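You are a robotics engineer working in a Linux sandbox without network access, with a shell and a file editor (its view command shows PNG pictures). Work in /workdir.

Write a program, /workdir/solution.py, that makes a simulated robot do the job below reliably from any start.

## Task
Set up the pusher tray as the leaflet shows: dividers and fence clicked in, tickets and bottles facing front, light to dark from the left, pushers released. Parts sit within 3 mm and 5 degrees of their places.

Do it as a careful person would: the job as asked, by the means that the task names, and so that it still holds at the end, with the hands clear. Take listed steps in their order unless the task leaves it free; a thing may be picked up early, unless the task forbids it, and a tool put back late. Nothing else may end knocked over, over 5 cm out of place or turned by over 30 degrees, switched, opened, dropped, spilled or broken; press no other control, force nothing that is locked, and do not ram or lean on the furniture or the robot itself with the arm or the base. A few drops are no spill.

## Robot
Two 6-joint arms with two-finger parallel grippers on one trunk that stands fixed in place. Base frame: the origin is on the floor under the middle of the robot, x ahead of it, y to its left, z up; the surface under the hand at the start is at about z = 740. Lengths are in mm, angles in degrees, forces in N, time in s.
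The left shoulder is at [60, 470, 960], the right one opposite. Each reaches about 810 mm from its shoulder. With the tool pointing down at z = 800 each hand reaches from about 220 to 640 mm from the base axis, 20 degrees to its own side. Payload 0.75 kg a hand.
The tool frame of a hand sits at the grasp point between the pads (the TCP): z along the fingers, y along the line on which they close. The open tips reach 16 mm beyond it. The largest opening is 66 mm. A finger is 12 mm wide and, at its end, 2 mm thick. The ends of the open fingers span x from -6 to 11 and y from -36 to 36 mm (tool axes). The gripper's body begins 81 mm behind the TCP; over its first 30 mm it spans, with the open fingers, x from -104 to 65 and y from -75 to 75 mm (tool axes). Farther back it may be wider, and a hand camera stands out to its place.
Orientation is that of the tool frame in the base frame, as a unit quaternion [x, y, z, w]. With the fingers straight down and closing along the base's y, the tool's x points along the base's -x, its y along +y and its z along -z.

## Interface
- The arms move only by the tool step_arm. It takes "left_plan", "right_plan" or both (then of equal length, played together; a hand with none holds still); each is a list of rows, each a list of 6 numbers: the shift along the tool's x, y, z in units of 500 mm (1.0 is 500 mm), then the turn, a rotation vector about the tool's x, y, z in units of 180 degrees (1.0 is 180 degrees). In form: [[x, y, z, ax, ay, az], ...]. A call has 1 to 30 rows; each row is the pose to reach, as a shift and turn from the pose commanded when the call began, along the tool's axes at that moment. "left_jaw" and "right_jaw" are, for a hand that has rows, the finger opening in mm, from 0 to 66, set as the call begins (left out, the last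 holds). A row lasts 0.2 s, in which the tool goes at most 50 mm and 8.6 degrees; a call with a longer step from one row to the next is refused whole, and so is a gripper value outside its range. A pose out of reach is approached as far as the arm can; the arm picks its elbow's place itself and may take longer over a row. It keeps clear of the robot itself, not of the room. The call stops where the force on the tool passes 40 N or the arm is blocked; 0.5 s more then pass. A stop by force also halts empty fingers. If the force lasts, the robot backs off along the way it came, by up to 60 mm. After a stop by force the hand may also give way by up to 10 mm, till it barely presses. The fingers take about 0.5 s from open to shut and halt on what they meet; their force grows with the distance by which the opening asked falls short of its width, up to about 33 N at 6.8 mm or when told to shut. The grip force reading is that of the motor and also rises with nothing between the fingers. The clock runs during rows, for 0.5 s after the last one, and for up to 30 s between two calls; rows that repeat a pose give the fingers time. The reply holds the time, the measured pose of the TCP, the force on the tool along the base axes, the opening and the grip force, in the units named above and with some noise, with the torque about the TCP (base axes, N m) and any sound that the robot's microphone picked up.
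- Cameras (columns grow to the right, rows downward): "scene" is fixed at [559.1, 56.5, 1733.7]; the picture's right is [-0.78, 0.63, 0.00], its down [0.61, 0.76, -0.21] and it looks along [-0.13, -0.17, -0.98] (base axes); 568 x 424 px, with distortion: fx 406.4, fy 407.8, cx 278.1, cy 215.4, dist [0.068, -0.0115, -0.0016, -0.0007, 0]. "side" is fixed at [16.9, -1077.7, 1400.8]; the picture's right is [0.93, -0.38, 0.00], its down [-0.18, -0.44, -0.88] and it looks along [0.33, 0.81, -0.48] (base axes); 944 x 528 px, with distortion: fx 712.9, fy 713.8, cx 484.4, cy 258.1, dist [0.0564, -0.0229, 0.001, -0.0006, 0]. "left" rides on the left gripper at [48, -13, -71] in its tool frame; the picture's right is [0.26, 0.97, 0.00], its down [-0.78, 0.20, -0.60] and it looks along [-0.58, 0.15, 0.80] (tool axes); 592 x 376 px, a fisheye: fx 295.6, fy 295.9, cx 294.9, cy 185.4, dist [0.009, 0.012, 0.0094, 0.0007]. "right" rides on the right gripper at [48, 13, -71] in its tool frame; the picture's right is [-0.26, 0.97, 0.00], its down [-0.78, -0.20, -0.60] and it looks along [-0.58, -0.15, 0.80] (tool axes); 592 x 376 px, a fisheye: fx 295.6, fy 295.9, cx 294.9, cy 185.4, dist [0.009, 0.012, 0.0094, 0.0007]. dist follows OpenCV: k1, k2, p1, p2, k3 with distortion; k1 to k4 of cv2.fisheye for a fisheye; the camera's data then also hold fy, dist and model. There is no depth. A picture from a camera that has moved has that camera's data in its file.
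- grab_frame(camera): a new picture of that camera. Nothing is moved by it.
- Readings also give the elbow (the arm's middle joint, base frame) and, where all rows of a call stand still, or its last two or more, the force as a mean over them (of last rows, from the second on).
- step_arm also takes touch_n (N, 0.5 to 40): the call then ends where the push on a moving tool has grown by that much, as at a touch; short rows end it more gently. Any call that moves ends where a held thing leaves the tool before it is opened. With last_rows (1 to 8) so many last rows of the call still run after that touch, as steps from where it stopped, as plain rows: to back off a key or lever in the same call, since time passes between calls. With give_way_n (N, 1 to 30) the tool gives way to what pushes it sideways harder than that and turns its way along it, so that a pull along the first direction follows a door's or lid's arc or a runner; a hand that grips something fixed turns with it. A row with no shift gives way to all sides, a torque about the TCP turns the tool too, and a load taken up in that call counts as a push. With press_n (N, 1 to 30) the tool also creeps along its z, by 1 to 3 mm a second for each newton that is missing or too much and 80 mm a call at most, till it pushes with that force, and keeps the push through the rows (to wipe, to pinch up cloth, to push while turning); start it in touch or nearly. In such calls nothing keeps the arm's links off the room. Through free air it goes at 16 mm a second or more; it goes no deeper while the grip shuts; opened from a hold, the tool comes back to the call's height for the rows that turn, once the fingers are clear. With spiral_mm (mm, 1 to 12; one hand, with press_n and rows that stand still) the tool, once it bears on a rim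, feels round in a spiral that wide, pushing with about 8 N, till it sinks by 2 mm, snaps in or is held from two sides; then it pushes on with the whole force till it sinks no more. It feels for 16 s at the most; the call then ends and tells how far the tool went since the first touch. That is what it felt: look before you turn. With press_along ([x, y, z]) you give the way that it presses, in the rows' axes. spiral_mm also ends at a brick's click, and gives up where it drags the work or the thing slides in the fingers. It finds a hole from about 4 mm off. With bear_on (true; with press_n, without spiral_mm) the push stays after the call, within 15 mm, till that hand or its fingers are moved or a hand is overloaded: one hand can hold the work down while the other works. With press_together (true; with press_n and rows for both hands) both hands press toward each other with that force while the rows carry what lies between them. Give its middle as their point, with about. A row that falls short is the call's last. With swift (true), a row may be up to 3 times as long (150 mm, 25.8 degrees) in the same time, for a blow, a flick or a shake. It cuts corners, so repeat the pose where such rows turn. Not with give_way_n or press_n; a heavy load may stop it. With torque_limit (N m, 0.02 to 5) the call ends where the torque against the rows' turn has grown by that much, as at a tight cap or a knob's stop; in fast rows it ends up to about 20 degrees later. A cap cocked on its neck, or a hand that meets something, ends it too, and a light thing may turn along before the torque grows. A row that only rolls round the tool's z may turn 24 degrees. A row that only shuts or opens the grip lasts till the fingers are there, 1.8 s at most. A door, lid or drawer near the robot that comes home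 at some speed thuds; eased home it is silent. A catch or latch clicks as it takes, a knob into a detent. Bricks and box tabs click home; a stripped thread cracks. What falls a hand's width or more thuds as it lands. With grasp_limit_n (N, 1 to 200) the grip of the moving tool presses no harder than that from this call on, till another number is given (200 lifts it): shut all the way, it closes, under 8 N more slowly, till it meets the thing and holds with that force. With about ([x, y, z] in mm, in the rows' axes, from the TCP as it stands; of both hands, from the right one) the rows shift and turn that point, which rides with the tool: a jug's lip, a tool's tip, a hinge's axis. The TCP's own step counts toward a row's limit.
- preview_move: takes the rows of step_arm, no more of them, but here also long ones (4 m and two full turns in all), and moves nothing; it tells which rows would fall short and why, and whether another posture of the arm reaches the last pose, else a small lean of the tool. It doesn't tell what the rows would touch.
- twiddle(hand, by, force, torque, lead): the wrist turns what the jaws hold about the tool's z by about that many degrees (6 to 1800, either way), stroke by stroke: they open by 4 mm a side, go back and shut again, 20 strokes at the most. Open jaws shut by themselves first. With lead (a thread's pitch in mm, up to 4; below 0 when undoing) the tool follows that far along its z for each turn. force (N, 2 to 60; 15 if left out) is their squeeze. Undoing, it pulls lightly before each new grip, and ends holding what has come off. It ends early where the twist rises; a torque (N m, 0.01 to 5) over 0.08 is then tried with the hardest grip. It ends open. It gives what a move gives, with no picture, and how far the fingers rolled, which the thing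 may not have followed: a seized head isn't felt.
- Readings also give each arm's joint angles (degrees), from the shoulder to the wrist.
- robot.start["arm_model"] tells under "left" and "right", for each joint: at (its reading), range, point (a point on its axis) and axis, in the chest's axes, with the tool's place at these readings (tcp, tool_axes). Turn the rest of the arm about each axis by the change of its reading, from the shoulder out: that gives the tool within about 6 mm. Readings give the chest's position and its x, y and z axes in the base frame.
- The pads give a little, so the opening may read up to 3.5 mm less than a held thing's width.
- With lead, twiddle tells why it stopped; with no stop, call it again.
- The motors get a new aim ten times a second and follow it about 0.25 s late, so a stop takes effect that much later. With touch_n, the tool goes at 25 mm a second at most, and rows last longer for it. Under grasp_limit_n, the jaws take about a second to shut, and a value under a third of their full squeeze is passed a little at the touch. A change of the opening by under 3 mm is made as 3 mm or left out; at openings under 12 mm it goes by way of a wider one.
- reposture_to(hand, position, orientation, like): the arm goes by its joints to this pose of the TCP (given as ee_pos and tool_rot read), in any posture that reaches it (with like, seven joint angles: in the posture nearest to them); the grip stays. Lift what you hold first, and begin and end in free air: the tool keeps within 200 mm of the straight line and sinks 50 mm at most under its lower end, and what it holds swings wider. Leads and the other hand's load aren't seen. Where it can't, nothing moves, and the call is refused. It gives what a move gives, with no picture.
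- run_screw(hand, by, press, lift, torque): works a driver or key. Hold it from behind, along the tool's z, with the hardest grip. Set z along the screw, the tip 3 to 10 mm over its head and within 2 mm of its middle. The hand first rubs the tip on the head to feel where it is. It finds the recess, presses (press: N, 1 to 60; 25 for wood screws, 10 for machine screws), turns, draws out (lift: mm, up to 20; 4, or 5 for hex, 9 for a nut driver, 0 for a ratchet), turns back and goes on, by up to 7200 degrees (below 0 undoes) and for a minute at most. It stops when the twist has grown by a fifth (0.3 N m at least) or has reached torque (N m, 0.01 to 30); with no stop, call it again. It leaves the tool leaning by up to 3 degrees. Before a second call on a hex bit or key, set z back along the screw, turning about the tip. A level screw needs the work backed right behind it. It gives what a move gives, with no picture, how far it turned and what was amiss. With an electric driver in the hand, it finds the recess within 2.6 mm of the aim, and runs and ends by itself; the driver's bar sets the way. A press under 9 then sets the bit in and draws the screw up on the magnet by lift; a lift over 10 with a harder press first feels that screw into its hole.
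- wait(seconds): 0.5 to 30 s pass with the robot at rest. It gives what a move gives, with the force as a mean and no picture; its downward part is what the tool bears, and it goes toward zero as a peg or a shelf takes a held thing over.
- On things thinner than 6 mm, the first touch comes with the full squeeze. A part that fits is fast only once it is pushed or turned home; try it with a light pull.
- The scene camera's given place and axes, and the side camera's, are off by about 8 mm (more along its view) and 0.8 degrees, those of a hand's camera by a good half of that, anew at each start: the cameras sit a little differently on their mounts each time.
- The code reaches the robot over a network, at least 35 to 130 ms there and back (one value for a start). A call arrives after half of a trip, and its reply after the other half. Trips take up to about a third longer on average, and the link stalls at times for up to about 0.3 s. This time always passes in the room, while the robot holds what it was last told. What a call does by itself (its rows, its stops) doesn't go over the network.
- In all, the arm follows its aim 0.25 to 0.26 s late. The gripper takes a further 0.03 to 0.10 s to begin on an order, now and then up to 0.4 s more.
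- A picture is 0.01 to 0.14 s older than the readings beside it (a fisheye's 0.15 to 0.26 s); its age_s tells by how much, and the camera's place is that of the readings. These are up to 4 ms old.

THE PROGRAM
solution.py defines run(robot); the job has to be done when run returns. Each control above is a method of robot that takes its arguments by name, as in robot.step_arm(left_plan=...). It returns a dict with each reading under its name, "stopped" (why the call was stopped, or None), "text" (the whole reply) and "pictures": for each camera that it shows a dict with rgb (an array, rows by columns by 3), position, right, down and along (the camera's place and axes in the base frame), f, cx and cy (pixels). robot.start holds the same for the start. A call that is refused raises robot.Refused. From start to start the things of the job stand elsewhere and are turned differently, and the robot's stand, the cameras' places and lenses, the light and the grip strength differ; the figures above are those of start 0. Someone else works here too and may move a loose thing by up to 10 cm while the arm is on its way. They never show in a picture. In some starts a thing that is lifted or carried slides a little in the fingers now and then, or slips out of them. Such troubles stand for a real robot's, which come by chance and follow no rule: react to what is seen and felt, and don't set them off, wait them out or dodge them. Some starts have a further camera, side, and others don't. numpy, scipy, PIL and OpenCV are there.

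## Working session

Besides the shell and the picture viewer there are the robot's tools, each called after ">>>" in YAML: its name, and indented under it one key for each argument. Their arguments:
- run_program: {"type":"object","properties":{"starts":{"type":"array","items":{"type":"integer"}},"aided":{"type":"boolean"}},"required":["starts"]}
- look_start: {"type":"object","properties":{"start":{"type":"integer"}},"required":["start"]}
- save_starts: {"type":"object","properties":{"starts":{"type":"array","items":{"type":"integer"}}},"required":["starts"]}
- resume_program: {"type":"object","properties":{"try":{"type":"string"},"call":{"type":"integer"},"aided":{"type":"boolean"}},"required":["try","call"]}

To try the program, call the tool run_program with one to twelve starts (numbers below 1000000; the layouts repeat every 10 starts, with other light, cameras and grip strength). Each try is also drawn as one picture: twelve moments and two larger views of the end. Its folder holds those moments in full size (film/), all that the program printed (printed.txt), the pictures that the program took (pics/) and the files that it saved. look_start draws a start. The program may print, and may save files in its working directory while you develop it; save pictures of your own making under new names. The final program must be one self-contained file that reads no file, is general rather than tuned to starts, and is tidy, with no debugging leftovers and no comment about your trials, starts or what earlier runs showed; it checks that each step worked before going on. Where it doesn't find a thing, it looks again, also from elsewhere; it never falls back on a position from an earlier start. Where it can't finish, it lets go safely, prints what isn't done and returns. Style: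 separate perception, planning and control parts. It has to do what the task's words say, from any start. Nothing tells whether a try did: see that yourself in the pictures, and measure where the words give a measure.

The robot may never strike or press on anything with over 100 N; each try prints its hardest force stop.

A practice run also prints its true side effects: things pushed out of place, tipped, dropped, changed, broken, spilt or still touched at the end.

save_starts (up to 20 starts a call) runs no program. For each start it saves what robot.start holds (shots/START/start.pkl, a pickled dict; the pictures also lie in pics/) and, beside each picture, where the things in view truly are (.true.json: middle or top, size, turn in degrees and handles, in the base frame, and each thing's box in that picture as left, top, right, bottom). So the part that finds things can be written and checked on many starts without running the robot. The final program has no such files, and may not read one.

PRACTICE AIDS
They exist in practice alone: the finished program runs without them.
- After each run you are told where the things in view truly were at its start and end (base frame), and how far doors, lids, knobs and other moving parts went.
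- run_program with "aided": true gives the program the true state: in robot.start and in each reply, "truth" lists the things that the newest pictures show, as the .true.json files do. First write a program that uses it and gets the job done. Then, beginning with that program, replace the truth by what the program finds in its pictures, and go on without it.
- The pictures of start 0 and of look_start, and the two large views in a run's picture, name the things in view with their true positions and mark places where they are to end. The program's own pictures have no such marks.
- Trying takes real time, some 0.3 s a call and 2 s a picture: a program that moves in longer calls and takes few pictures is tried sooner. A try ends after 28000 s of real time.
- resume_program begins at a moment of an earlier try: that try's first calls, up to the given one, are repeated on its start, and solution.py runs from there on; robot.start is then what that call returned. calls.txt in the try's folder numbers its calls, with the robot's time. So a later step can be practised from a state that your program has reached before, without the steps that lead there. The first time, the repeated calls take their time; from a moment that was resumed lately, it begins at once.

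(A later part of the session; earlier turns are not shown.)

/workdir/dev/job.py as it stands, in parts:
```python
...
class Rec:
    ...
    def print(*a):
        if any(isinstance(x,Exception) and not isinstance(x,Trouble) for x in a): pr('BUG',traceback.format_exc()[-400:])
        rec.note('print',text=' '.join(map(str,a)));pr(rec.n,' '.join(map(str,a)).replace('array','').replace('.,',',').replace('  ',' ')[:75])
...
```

```bash
cd /workdir; sed -n '1,5p' runs/030_start1002/calls.txt | cut -c1-200; cat src/i_job.py
```

```text
1 2.2 s reposture_to
2 3.4 s step_arm
3 3.5 s grab_frame
4 4.9 s step_arm
5 4.9 s grab_frame


# ======================================================================================
# Control: the job
# ======================================================================================

PAD = shift(2.7, 0, 8)      # the middle of the pads, in the tool's frame
# Where a part is aimed at each try, along and across itself.
TRIES = ((0, 0), (0, 0), (-2.5, 0), (2.5, 0), (0, -2), (0, 2), (-6, 0), (0, 0), (6, 0))
MOST_TROUBLES = 14


class Job:
    """Carries out the leaflet's steps, checking each one."""

    def __init__(self, robot):
        self.robot = robot
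        self.hands = [Hand(robot, side) for side in ("left", "right")]
        self.scene = None
        self.out = []       # the hands that are out over the table
        self.stocked = self.inspected = False
        self.troubles = 0

    # ---------------------------------------------------------------- getting ready

    def calibrate_camera(self, hand):
        """Learn the place of a hand's camera from pictures of its fingers."""
        best = 0.0
        for heading in (0, 35, -25):
            hand.settle_in(hand.posture(pointing(450, hand.sign * 330, 1130, hand.sign * heading, 60)))
            shots = []
            for opening in (WIDE, 30.0):
                hand.grip(opening)
                shots.append((hand.look(masked=False), hand.opening))
            mount, share = calibrate_mount(hand.side, shots)
            if share > best:
                hand.mount, best = mount, share
            if best > 0.7:
                break
        hand.move(parking(hand), jaw=WIDE)

    def find_tray(self):
        view = View(self.robot.grab_frame(camera="scene")["pictures"]["scene"])
        guess = likely_places([view], TRAY, shift(400, -50, TABLE), (200, 200), np.arange(-48, 49, 4), 1, 5.0, 1.2)
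        return upright(locate([view], TRAY, guess[0][0], (10, 10, 10, 1, 1, 4), reach=3).pose, TABLE)

    def calibrate(self):
        """Learn the errors of the cameras and arms, and the tray's place, from pictures of the tray."""
        for hand in self.hands:
            self.calibrate_camera(hand)
        sightings, rough = [], self.find_tray()
        tray = rough
        for used, hand in enumerate(self.hands, 1):
            seen, self.out = [], [hand]
            for tool in overview_poses(hand, carry(tray, (0, 0, TRAY_TOP)), 9):
                hand.move(tool)
                view, guess = hand.look(), tray
                if len(seen) < 2:
                    half = 60 + 50 * self.troubles
                    guess = likely_places([view], TRAY, tray, (half, half), np.arange(-half, half + 1, 15) / 5, 1,
                                          4.0, 4.0)[0][0]
                fit = locate([view], TRAY, guess, (15, 15, 15, 4, 4, 4), reach=20)
                if fit.share > 0.75 - 0.1 * min(self.troubles, 2):
                    seen.append((view, fit.pose))
                    sightings.append((hand, hand.angles, inverse(hand.tool) @ fit.pose))
                    links, tray = calibrate_arms(self.hands[:used], sightings, rough)
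                    for each in links:
                        each.links = links[each]
            hand.move(parking(hand))
            if len(seen) < 4:
                raise Trouble("the %s camera does not find the tray" % hand.side)
            hand.balance = colour_balance(seen)
        if not self.troubles and norm((self.find_tray() - rough)[:2, 3]) > 8:
            raise Trouble("the tray has been moved")
        self.scene, self.out = Scene(tray), []

    def scan(self, hand, variant):
        """Pictures of a hand's half of the table."""
        self.use(hand)
        views = []
        for tool in survey_poses(hand, variant):
            self.travel(hand, tool, jaw=WIDE)
            views.append(hand.look())
        return views

    def survey(self):
        """Find all parts and tell their shades."""
        views = {hand: [] for hand in self.hands}
        for variant in range(2 * self.troubles, 2 * self.troubles + 2):
            for hand in self.hands:
                views[hand] += self.scan(hand, variant)
            missing = self.scene.take_stock([(views[hand], *HALVES[hand.side]) for hand in self.hands],
                                            max(0.85 ** variant, 0.5))
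            if not missing and self.scene.sort_shades(sum(views.values(), [])):
                self.stocked = True
                return
        raise Trouble("not all parts were made out: " + (", ".join(missing) or "their shades"))

    # ---------------------------------------------------------------- moving about

    def use(self, *hands):
        """Make way for the given hands."""
        for other in self.out:
            if other not in hands:
                self.travel(other, parking(other))
        self.out = list(hands)

    def travel(self, hand, end, jaw=None, room=14.0):
        route = plan_route(hand, hand.tool, end, extent(hand, jaw), self.scene.solids(hand.load), room)
        for goal in route:
            hand.move(goal, pace=22.0 if hand.load else 35.0, jaw=jaw if goal is end else None)

    def step_back(self, hand, tool):
        """Look with open fingers at what lies under a pose of the tool."""
        self.travel(hand, standoff(hand, tool, gripper_points(WIDE), self.scene.solids()), jaw=WIDE)
        return hand.look()

    def overview(self, point, count=5):
        """Pictures of a point from several sides."""
        for hand in sorted(self.hands, key=lambda each: norm(each.links.shoulder - point)):
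            views = []
            for tool in overview_poses(hand, point, count):
                self.use(hand)
                self.travel(hand, tool, jaw=WIDE)
                views.append(hand.look())
            if views:
                break
        return views

    # ---------------------------------------------------------------- picking

    def identify(self, thing):
        """Have a square look at a thing's front or back."""
        hand, tool = plan_reading(self.hands, self.scene, thing) or (None, None)
        views = []
        if hand:
            self.use(hand)
            self.travel(hand, tool, jaw=WIDE)
            views = [hand.look()]
            self.measure(views, thing, 12)
        self.scene.face(views, thing)

    def measure(self, views, thing, reach):
        """Bring the pose of a loose thing up to date."""
        size, least = reach / 3, 0.35
        spread = (size, size, 1.5, 0.5, 0.5, size * (2 if thing.shape is BOTTLE else 0.8))
        if thing.shape is BOTTLE and not thing.stands:
            views, spread, least = self.scene.apart(views, thing), (size, size, 3, 3, 3, 2 * size), 0.27
        fit = self.scene.measure(views, thing, spread, reach)
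        if fit.share < least:
            thing.lose()
            raise Trouble("the %s is not where it was" % thing)
        thing.pose = fit.pose

    def pick(self, transfer):
        """Take hold of a thing and lift it."""
        hand, thing, grasp = transfer.hand, transfer.thing, transfer.grasp
        self.use(hand)
        views = [self.step_back(hand, thing.pose @ grasp.tool)]
        self.measure(views, thing, 12)
        for other in self.scene.loose():
            if other is not thing and norm(other.middle - thing.middle) < 170 and self.scene.is_gone(views, other):
                other.lose()
                raise Trouble("the %s is not where it was" % other)
        hand.grip(min(grasp.jaw + 18, WIDE), 1)
        self.travel(hand, shift(z=34) @ thing.pose @ grasp.tool, room=1.0)
        self.measure(views + [hand.look()], thing, 5)
        hand.move(shift(z=22) @ thing.pose @ grasp.tool, pace=6.0, jaw=max(grasp.jaw, 16.0))
        hand.move(thing.pose @ grasp.tool, pace=6.0, within=2.0)
        if grasp.by_edges:
            hand.move(shift(z=-8) @ thing.pose @ grasp.tool, pace=2.5, free=False)
        thing.tried.append((hand, grasp.tool))
        self.close_on(transfer, thing.pose)
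        hand.move(shift(z=25) @ hand.tool, pace=7.0)

    def close_on(self, transfer, refuge):
        """Shut the fingers on a thing, which can be set down at the given pose if need be."""
        hand, thing, grasp = transfer.hand, transfer.thing, transfer.grasp
        held = grasp.squared(inverse(thing.pose) @ hand.tool)
        hand.grip(0.0, 8 if grasp.by_edges else 5, grasp_limit_n=10.0 if grasp.by_edges else 200.0)
        if hand.opening < (grasp.jaw - 22 if grasp.by_edges else EMPTY):
            raise Trouble("the %s hand has missed the %s" % (hand.side, thing))
        hand.load, hand.grasp, hand.refuge = thing, held, (refuge, grasp.jaw)

    def hand_over(self, transfer):
        """Hold a thing out to the other hand, which takes it by its top."""
        scene, giver, thing, onward = self.scene, transfer.hand, transfer.thing, transfer.onward
        taker, views = onward.hand, []
        self.travel(giver, scene.tray @ transfer.place @ giver.grasp)
        thing.pose, scene.holder = giver.tool @ inverse(giver.grasp), gripper_solids(giver.tool, giver.opening)
        self.use(taker, giver)
        for back, jaw, reach in ((75, WIDE, 16), (32, 34.0, 8)):
            self.travel(taker, within_reach(taker, thing.pose @ onward.grasp.tool @ shift(z=-back)), jaw, 1.0)
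            views.append(taker.look())
            fit = scene.measure(views, thing, (3, 3, 3, 2, 2, 2), reach)
            thing.pose = fit.pose if fit.share > 0.45 else thing.pose
        taker.move(thing.pose @ onward.grasp.tool, pace=5.0, jaw=24.0, within=2.0)
        self.close_on(onward, scene.tray @ onward.place)
        giver.load = None
        giver.grip(transfer.grasp.jaw)
        giver.move(giver.tool @ shift(z=-50), pace=7.0)
        scene.holder = gripper_solids(taker.tool, taker.opening)
        self.use(taker)
        scene.holder = []

    def look_at_load(self, hand):
        """Measure how a bottle or a ticket sits in the fingers; gives the picture, with the load masked."""
        view, thing, best = hand.look(), hand.load, None
        for size, reach in ((1, 8), (3, 20)) if thing.shape in LABELS else ():
            if best is None or best.share < 0.7:
                spread = (2 * size, 0.4, 2 * size, 0.4, 1.5 * size ** 1.5, 2.0 * size if thing.shape is BOTTLE else 0.4)
                fit = locate([view], thing.shape, hand.tool @ inverse(hand.grasp), spread, (), reach, hand.tool @ PAD)
                best = fit if best is None or fit.share > best.share + 0.1 else best
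        if best and best.share > 0.6:
            hand.grasp = inverse(best.pose) @ hand.tool
        thing.pose = hand.tool @ inverse(hand.grasp)
        view.hide(thing.shape.screens(thing.pose))
        return view

    # ---------------------------------------------------------------- placing

    def sight_tray(self, views, load=None):
        """The tray's pose as a hand finds it from where it is."""
        for chosen in (views, views[-1:]):
            fit = self.scene.measure_tray(chosen, load)
            if fit.share > 0.55:
                return fit.pose
        if fit.share < 0.25 and fit.looked_for > 40:
            raise Trouble("the tray is not where it was")
        return self.scene.tray

    def put(self, transfer, for_good):
        """Carry the held thing to its slot, lower it in and let go."""
        hand, thing, slot, place = transfer.hand, transfer.thing, transfer.slot, transfer.place
        tray = self.scene.tray
        if thing.shape is BOTTLE:
            self.travel(hand, within_reach(hand, tray @ slot.hover(30) @ place @ hand.grasp))
        else:
            self.travel(hand, standoff(hand, tray @ slot.hover() @ place @ hand.grasp, extent(hand),
                                       self.scene.solids(thing), 30.0))
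        views = [self.look_at_load(hand)]
        tray = self.sight_tray(views, thing)
        if thing.shape is not BOTTLE:
            self.travel(hand, within_reach(hand, tray @ slot.hover(20) @ place @ hand.grasp))
        highest = 0.0
        for along, across in TRIES:
            aim = place @ (shift(0, along) if thing.shape is BOTTLE else shift(along, across))
            hand.move(tray @ slot.hover(11) @ aim @ hand.grasp, pace=5.0)
            views.append(self.look_at_load(hand))
            tray = self.sight_tray(views[-2:], thing)
            excess = self.lower(hand, slot, tray, aim @ hand.grasp)
            # A part that has slid down in the fingers stops too high; it is in if it sinks lower than at other tries.
            if self.click_in(hand) if for_good and slot.clicks else excess < np.clip(highest - 3, slot.play, 14):
                break
            highest = max(highest, excess)
            hand.move(at_height(hand.tool, (tray @ slot.hover(16) @ place @ hand.grasp)[2, 3]), pace=5.0)
        else:
            raise Trouble("the %s does not go in" % thing)
        hand.refuge, thing.tried = (self.scene.tray @ place, transfer.grasp.jaw), []
        thing.slot = slot if for_good else None
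        self.check_placed(self.let_go(hand), thing)

    def lower(self, hand, slot, tray, tool):
        """Lower the held thing toward a pose of the tool in the tray; tells by how much it stops too high."""
        goal, inside = tray @ tool, tray @ slot.hover(-8) @ tool
        hand.heard = ""
        hand.move(tray @ slot.hover(4) @ tool, pace=3.0)
        if not slot.clicks:
            hand.move(inside, pace=2.5, free=False)
        if slot.clicks or hand.tool[2, 3] < inside[2, 3] + 3.8:
            if slot.behind:
                hand.move(tray @ shift(slot.behind, 0, 5) @ tool, pace=6.0)
                hand.move(tray @ shift(0, 0, 4) @ tool, pace=4.0, free=False)
            hand.move(shift(z=0.8) @ goal, pace=2.2, free=False)
        hand.press(3.0 if slot.clicks else 1.5)
        return hand.tool[2, 3] - goal[2, 3]

    def click_in(self, hand):
        """Press harder and harder on a rail; tells whether it was heard to snap in."""
        for force in (8.0, 14.0, 20.0, 25.0):
            if "snap" not in hand.heard:
                hand.press(force)
        return "snap" in hand.heard

    def set_down(self, hand):
        """Set the held thing down at its refuge and let go."""
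        thing, place = hand.load, hand.refuge[0]
        if norm((hand.tool - place @ hand.grasp)[:3, 3]) > 6:
            self.travel(hand, shift(z=28) @ place @ hand.grasp)
            self.look_at_load(hand)
            hand.move(shift(z=18) @ place @ hand.grasp, pace=5.0, within=1.5)
            hand.move(shift(z=0.5) @ place @ hand.grasp, pace=2.5, free=False)
            hand.press(1.5)
        self.measure([self.let_go(hand)], thing, 12)

    def let_go(self, hand):
        """Open the fingers on a thing that has reached its refuge, and draw back; gives a picture of it."""
        hand.press(0.0, hold=1)
        thing, hand.load, tool = hand.load, None, hand.tool
        thing.pose, jaw = hand.refuge
        hand.grip(jaw)
        hand.move(shift(z=34) @ hand.tool, pace=7.0)
        return self.step_back(hand, tool)

    def check_placed(self, view, thing):
        """See that a thing sits in the tray where it is known to be; if it doesn't, it counts as loose."""
        tray, place = self.sight_tray([view]), inverse(self.scene.tray) @ thing.pose
        if thing.slot and thing.shape not in LABELS:
            return
        spread = {TICKET: (3, 1.5, 3, 1, 5, 1), BOTTLE: (3, 2, 1, 1, 1, 3)}.get(thing.shape, (3, 1, 1, 0.5, 0.5, 0.5))
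        fit = self.scene.measure([view], thing, spread, guess=tray @ place)
        if fit.share < 0.3 and fit.looked_for > 20:
            thing.lose()
            raise Trouble("the %s is not where it was put" % thing)
        if thing.shape is TICKET and (abs(fit.x[4]) > 6 or fit.x[2] > 3):
            thing.pose, thing.slot = self.scene.tray @ inverse(tray) @ fit.pose, None
            raise Trouble("the %s sits askew" % thing)

    def advance(self):
        """Make the next move toward filling the tray."""
        transfer, goal = choose_transfer(self.hands, self.scene)
        if goal and not transfer.thing.faced:
            return self.identify(transfer.thing)
        while transfer:
            self.pick(transfer)
            if transfer.onward:
                self.hand_over(transfer)
                transfer = transfer.onward
            if transfer.slot is None:
                transfer.hand.refuge = (self.scene.tray @ transfer.place, transfer.grasp.jaw)
                return self.set_down(transfer.hand)
            self.put(transfer, transfer.slot is goal)
            transfer = goal not in (None, transfer.slot) and plan_transfer(self.hands, self.scene, transfer.thing, goal)

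    def release(self, lane):
        """Draw a pusher off its catch, lead it up to the bottles and let it go."""
        hand, lean, first, x, last = plan_release(self.hands, self.scene, lane)
        self.use(hand)
        grasp = pusher_grasp(PUSHER_PARKED, lane, first, lean)
        tray = self.sight_tray([self.step_back(hand, self.scene.tray @ grasp)])
        hand.grip(pusher_jaw(lean) + 4, 1)
        self.travel(hand, within_reach(hand, shift(z=62) @ tray @ grasp))
        hand.move(shift(z=20) @ tray @ grasp, pace=10.0)
        hand.move(tray @ grasp, pace=5.0)
        hand.grip(0.0, 6, grasp_limit_n=15.0)
        if 24 < hand.opening < 40:
            held = shift(*(hand.tool - tray @ grasp)[:3, 3])
            hand.move(*(held @ tray @ pusher_grasp(*values, lean) for values in
                        np.linspace((PUSHER_PARKED, lane, first), (x, lane, last), 4)[1:]), pace=5.0, free=False)
        hand.grip(pusher_jaw(lean))
        hand.move(within_reach(hand, tray @ shift(8, 0, 20) @ inverse(tray) @ hand.tool), pace=5.0)
        hand.move(within_reach(hand, shift(z=45) @ hand.tool), pace=10.0)
        if self.scene.pusher_share([self.step_back(hand, tray @ grasp)], lane) > 0.6:
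            raise Trouble("a pusher is still drawn back")
        self.scene.note_release(lane)

    def inspect(self):
        """Look over the finished tray."""
        self.scene.review(self.overview(carry(self.scene.tray, (-30, 0, TRAY_TOP)), 4))
        self.inspected = not self.scene.lost()

    # ---------------------------------------------------------------- after a mishap

    def free_hand(self, hand):
        """Put down what a hand still holds, and lift the hand clear."""
        thing = hand.load
        if thing and hand.opening > EMPTY:
            try:
                if hand.tool[2, 3] < (hand.refuge[0] @ hand.grasp)[2, 3] - 6:
                    hand.move(shift(z=20) @ hand.tool, pace=5.0)
                self.set_down(hand)
            except Trouble:
                pass
        if hand.load:
            thing.pose, hand.load = hand.tool @ inverse(hand.grasp), None
            thing.lose()
        low = hand.tool[2, 3] < OVER_ALL
        if low or len(self.out) > 1:
            hand.grip(min(hand.opening + 8, WIDE))
            hand.move(within_reach(hand, shift(z=30) @ hand.tool if low else hand.tool @ shift(z=-40)), pace=8.0)
            hand.move(within_reach(hand, at_height(hand.tool, max(OVER_ALL, hand.tool[2, 3]))), pace=15.0)
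        hand.move(parking(hand), jaw=WIDE)
        hand.settle_in(hand.posture(parking(hand)))

    def search(self, views, centre, half):
        """Search pictures for what is lost, and look closer where there may be something; gives all the pictures."""
        scene, taken = self.scene, list(views)
        scene.review(views)
        for thing in scene.lost():
            place = scene.find_again(views, thing, centre, half, 3.0)
            if place is not None:
                closer = self.overview(place)
                scene.find_again(closer, thing, place[:2], (50, 50), max(1.0 - 0.5 * thing.searches, -2.0))
                thing.searches += 1
                taken += closer
        return taken

    def look_again(self, place):
        """Look over the surroundings of a place; if parts have gone astray, look over the table and sort them anew."""
        scene = self.scene
        views = self.search(self.overview(np.r_[place[:2], TABLE + 20]), place[:2], (140, 140))
        for hand in sorted(self.hands, key=lambda each: norm(HALVES[each.side][0] - place[:2])):
            centre, half = HALVES[hand.side]
            here = [thing for thing in scene.things if (np.abs(thing.middle[:2] - centre) < half).all()]
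            if scene.lost() or any(thing.mixed for thing in here):
                views += self.search(self.scan(hand, self.troubles), centre, half)
        for thing in scene.lost():
            if thing.lost and norm(thing.middle[:2] - place[:2]) > 60:
                views += self.search(self.overview(np.r_[thing.middle[:2], TABLE + 20]), thing.middle[:2], (140, 140))
        if scene.lost():
            views += self.search(self.overview(carry(scene.tray, (0, 0, 40))), scene.tray[:2, 3], (140, 140))
        if scene.lost():
            raise Trouble("the %s cannot be found" % scene.lost()[0])
        for shape in {thing.shape for thing in scene.things if thing.mixed}:
            scene.sort_anew(views, shape)

    def free_hands(self):
        """Bring both hands back empty, first the one that holds nothing; gives the place where one of them was."""
        place = None
        if self.scene:
            self.scene.holder = []
        for hand in sorted(self.out, key=lambda each: bool(each.load)):
            place = hand.tool[:3, 3]
            self.free_hand(hand)
            self.out.remove(hand)
        return place

    def recover(self):
        place = self.free_hands()
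        if self.stocked:
            lost = self.scene.lost()
            self.look_again(lost[0].middle if lost else self.scene.tray[:3, 3] if place is None else place)

    # ---------------------------------------------------------------- the whole

    def step(self):
        """Do the next thing that is to be done; tells whether there was one."""
        if self.scene is None:
            self.calibrate()
        elif not self.stocked:
            self.survey()
        elif self.scene.lost():
            self.look_again(self.scene.lost()[0].middle)
        elif open_slots(self.scene):
            self.advance()
        elif self.scene.parked:
            self.release(self.scene.parked[0])
        elif not self.inspected:
            self.inspect()
        else:
            self.use()
            return False
        return True

    def carry_out(self):
        trouble = None
        while self.troubles <= MOST_TROUBLES:
            try:
                if trouble:
                    self.recover()
                    trouble = None
                if not self.step():
                    return
            except Exception as error:
                print("Trouble:", error)
                trouble, self.troubles = error, self.troubles + 1
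        self.give_up()

    def give_up(self):
        try:
            self.free_hands()
        except Exception as error:
            print("The hand is not clear:", error)
        things, parked = (self.scene.things, self.scene.parked) if self.scene else ([], LANES)
        undone = [slot.name for slot in SLOTS if all(thing.slot is not slot for thing in things)]
        print("Not done:", ", ".join(undone + ["release of %d pushers" % len(parked)] * bool(parked)) or "last check")


def run(robot):
    Job(robot).carry_out()
```

```bash
cd /workdir; awk '{printf "%s:%s ", $1, substr($4,1,1)} END{print ""}' runs/030_start1002/calls.txt | fold -w 200 | head -40; ls runs/030_start1002/pics | tr '\n' ' ' | cut -c1-1500
```

```text
1:r 2:s 3:g 4:s 5:g 6:s 7:r 8:s 9:g 10:s 11:g 12:s 13:g 14:s 15:g 16:s 17:g 18:s 19:g 20:s 21:g 22:s 23:g 24:s 25:g 26:s 27:g 28:s 29:g 30:s 31:g 32:s 33:s 34:g 35:s 36:g 37:s 38:g 39:s 40:g 41:s 42:g
 43:s 44:g 45:s 46:g 47:s 48:g 49:s 50:s 51:g 52:s 53:s 54:g 55:s 56:g 57:s 58:g 59:s 60:g 61:s 62:g 63:s 64:g 65:s 66:s 67:g 68:s 69:g 70:s 71:g 72:s 73:g 74:s 75:g 76:s 77:s 78:g 79:s 80:s 81:g 82:s
 83:s 84:s 85:s 86:s 87:g 88:s 89:s 90:s 91:s 92:g 93:s 94:s 95:s 96:s 97:s 98:s 99:s 100:g 101:s 102:s 103:g 104:s 105:s 106:g 107:s 108:s 109:s 110:s 111:s 112:s 113:s 114:g 115:s 116:s 117:s 118:s 
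119:g 120:s 121:s 122:s 123:s 124:s 125:s 126:s 127:s 128:s 129:g 130:s 131:s 132:g 133:s 134:s 135:g 136:s 137:s 138:s 139:s 140:s 141:s 142:s 143:g 144:s 145:s 146:s 147:s 148:g 149:s 150:s 151:s 15
2:s 153:s 154:s 155:s 156:g 157:s 158:s 159:g 160:s 161:s 162:g 163:s 164:s 165:s 166:s 167:s 168:s 169:s 170:g 171:s 172:s 173:s 174:s 175:g 176:s 177:s 178:s 179:s 180:s 181:s 182:s 183:s 184:s 185:
g 186:s 187:s 188:g 189:s 190:s 191:g 192:s 193:s 194:s 195:s 196:s 197:s 198:s 199:g 200:s 201:s 202:s 203:s 204:g 205:s 206:s 207:s 208:s 209:s 210:s 211:s 212:s 213:s 214:g 215:s 216:g 217:s 218:s 
219:g 220:s 221:s 222:s 223:s 224:s 225:s 226:s 227:g 228:s 229:s 230:s 231:s 232:g 233:s 234:s 235:s 236:s 237:s 238:s 239:s 240:s 241:s 242:g 243:s 244:g 245:s 246:s 247:g 248:s 249:s 250:s 251:s 25
2:s 253:s 254:g 255:s 256:s 257:s 258:s 259:g 260:s 261:s 262:s 263:s 264:s 265:s 266:s 267:s 268:s 269:s 270:g 271:s 272:g 273:s 274:s 275:g 276:s 277:s 278:s 279:s 280:s 281:s 282:s 283:s 284:g 285:
s 286:s 287:g 288:s 289:s 290:s 291:s 292:s 293:s 294:s 295:s 296:g 297:s 298:s 299:g 300:s 301:g 302:s 303:s 304:g 305:s 306:s 307:s 308:s 309:s 310:s 311:g 312:s 313:s 314:s 315:g 316:s 317:s 318:s 
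319:s 320:s 321:s 322:s 323:s 324:s 325:g 326:s 327:s 328:g 329:s 330:g 331:s 332:s 333:g 334:s 335:s 336:s 337:s 338:s 339:g 340:s 341:s 342:s 343:s 344:g 345:s 346:s 347:s 348:s 349:s 350:s 351:s 35
2:s 353:s 354:g 355:s 356:s 357:g 358:s 359:g 360:s 361:s 362:g 363:s 364:s 365:s 366:s 367:s 368:s 369:g 370:s 371:g 372:s 373:s 374:s 375:s 376:s 377:s 378:s 379:s 380:s 381:s 382:g 383:s 384:g 385:
s 386:s 387:g 388:s 389:s 390:s 391:s 392:s 393:s 394:s 395:g 396:s 397:g 398:s 399:s 400:s 401:s 402:s 403:s 404:s 405:s 406:s 407:s 408:g 409:s 410:g 411:s 412:s 413:g 414:s 415:s 416:s 417:s 418:s 
419:s 420:s 421:g 422:s 423:g 424:s 425:s 426:s 427:s 428:s 429:s 430:s 431:s 432:s 433:s 434:g 435:s 436:g 437:s 438:s 439:g 440:s 441:s 442:s 443:s 444:s 445:s 446:s 447:g 448:s 449:g 450:s 451:s 45
2:s 453:s 454:s 455:s 456:s 457:s 458:s 459:s 460:g 461:s 462:g 463:s 464:s 465:g 466:s 467:s 468:s 469:s 470:s 471:s 472:s 473:g 474:s 475:g 476:s 477:s 478:s 479:s 480:s 481:s 482:s 483:s 484:s 485:
s 486:g 487:s 488:g 489:s 490:s 491:g 492:s 493:s 494:s 495:s 496:s 497:s 498:s 499:g 500:s 501:g 502:s 503:s 504:s 505:s 506:s 507:s 508:s 509:s 510:s 511:s 512:g 513:s 514:g 515:s 516:s 517:g 518:s 
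519:s 520:s 521:s 522:s 523:s 524:s 525:g 526:s 527:g 528:s 529:s 530:s 531:s 532:s 533:s 534:s 535:s 536:g 537:s 538:s 539:s 540:s 541:s 542:s 543:s 544:s 545:g 546:s 547:s 548:s 549:s 550:s 551:s 55
2:s 553:s 554:g 555:s 556:s 557:s 558:s 559:s 560:s 561:s 562:s 563:g 564:s 565:s 566:s 567:s 568:s 569:s 570:s 571:s 572:g 573:s 574:s 575:s 576:s 577:s 578:s 579:s 580:s 581:g 582:s 583:s 584:s 585:
s 586:s 587:s 588:s 589:s 590:g 591:s 592:s 593:s 594:s 595:s 596:s 597:s 598:s 599:g 600:s 601:s 602:s 603:s 604:s 605:s 606:s 607:s 608:s 609:s 610:g 611:s 612:s 613:s 614:s 615:s 616:s 617:s 618:g 
619:s 620:r 621:s 622:g 623:s 624:g 625:s 626:g 627:s 628:g 629:s 630:g 631:s 632:s 633:g 634:s 635:s 636:g 637:s 638:s 639:s 640:s 641:s 642:s 643:s 644:g 645:s 646:g 647:s 648:s 649:s 650:s 651:s 65
2:s 653:s 654:s 655:s 656:s 657:g 658:s 659:g 660:s 661:s 662:g 663:s 664:s 665:s 666:s 667:s 668:s 669:s 670:g 671:s 672:g 673:s 674:s 675:s 676:s 677:s 678:s 679:s 680:s 681:s 682:s 683:g 684:s 685:
g 686:s 687:s 688:g 689:s 690:s 691:s 692:s 693:s 694:s 695:s 696:g 697:s 698:g 699:s 700:s 701:s 702:s 703:s 704:s 705:s 706:s 707:s 708:s 709:g 710:s 711:s 712:g 713:s 714:s 715:s 716:s 717:s 718:s 
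719:s 720:s 721:s 722:s 723:g 724:s 725:s 726:g 727:s 728:s 729:s 730:s 731:s 732:s 733:s 734:s 735:s 736:s 737:g 738:s 739:g 740:s 741:s 742:s 743:s 744:s 745:s 746:s 747:s 748:s 749:s 750:g 751:s 75
2:g 753:s 754:g 755:s 756:g 757:s 758:s 759:g 760:s 
000_left.json 000_left.png 000_right.json 000_right.png 000_scene.json 000_scene.png 000_side.json 000_side.png 003_left.json 003_left.png 005_left.json 005_left.png 010_right.json 010_right.png 012_right.json 012_right.png 015_scene.json 015_scene.png 017_left.json 017_left.png 020_left.json 020_left.png 022_left.json 022_left.png 025_left.json 025_left.png 027_left.json 027_left.png 030_left.json 030_left.png 032_left.json 032_left.png 035_left.json 035_left.png 037_left.json 037_left.png 041_right.json 041_right.png 044_right.json 044_right.png 046_right.json 046_right.png 049_right.json 049_right.png 051_right.json 051_right.png 054_right.json 054_right.png 056_right.json 056_right.png 059_right.json 059_right.png 063_right.json 063_right.png 067_scene.json 067_scene.png 069_left.json 069_left.png 072_left.json 072_left.png 074_left.json 074_left.png 076_left.json 076_left.png 079_left.json 079_left.png 082_right.json 082_right.png 085_right.json 085_right.png 087_right.json 087_right.png 089_right.json 089_right.png 092_right.json 092_right.png 096_left.json 096_left.png 099_left.json 099_left.png 106_left.json 106_left.png 112_left.json 112_left.png 121_left.json 121_left.png 125_right.json 125_right.png 128_right.json 128_right.png 137_right.json 137_right.png 143_right.json 143_right.png 154_right.json 154_right.png 157_left.json 157_left.png 161_left.json 161_left.png 169_left.json 169_left.png 175_left.json 175_left.png 184_left.json 184_left.png 187_right.json 187_
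```

```bash
cd /workdir; cat > /tmp/m.py <<'E'
import glob,re,cv2,numpy as np
d='runs/030_start1002'
calls=[l.split() for l in open(d+'/calls.txt')]
g=[int(c[0]) for c in calls if c[3]=='grab_frame']
pics=sorted(p for p in glob.glob(d+'/pics/*.png') if not p.split('/')[-1].startswith('000'))
pics.sort(key=lambda p:int(p.split('/')[-1].split('_')[0]))
print(len(g),len(pics))
m=dict(zip(g,pics))
want=[514,517,525,527,536,563,599,610,618,633,644,657]
ims=[]
for w in want:
    im=cv2.imread(m[w]); cv2.putText(im,str(w),(5,25),0,0.9,(0,255,255),2); ims.append(im); print(w,m[w])
cv2.imwrite('v/a.png',np.vstack([np.hstack(ims[i:i+3]) for i in range(0,12,3)]))
E
python3 /tmp/m.py
```

```text
161 161
514 runs/030_start1002/pics/561_right.png
517 runs/030_start1002/pics/564_right.png
525 runs/030_start1002/pics/573_right.png
527 runs/030_start1002/pics/575_right.png
536 runs/030_start1002/pics/584_right.png
563 runs/030_start1002/pics/612_right.png
599 runs/030_start1002/pics/649_right.png
610 runs/030_start1002/pics/661_right.png
618 runs/030_start1002/pics/669_right.png
633 runs/030_start1002/pics/684_right.png
644 runs/030_start1002/pics/696_right.png
657 runs/030_start1002/pics/709_right.png
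```

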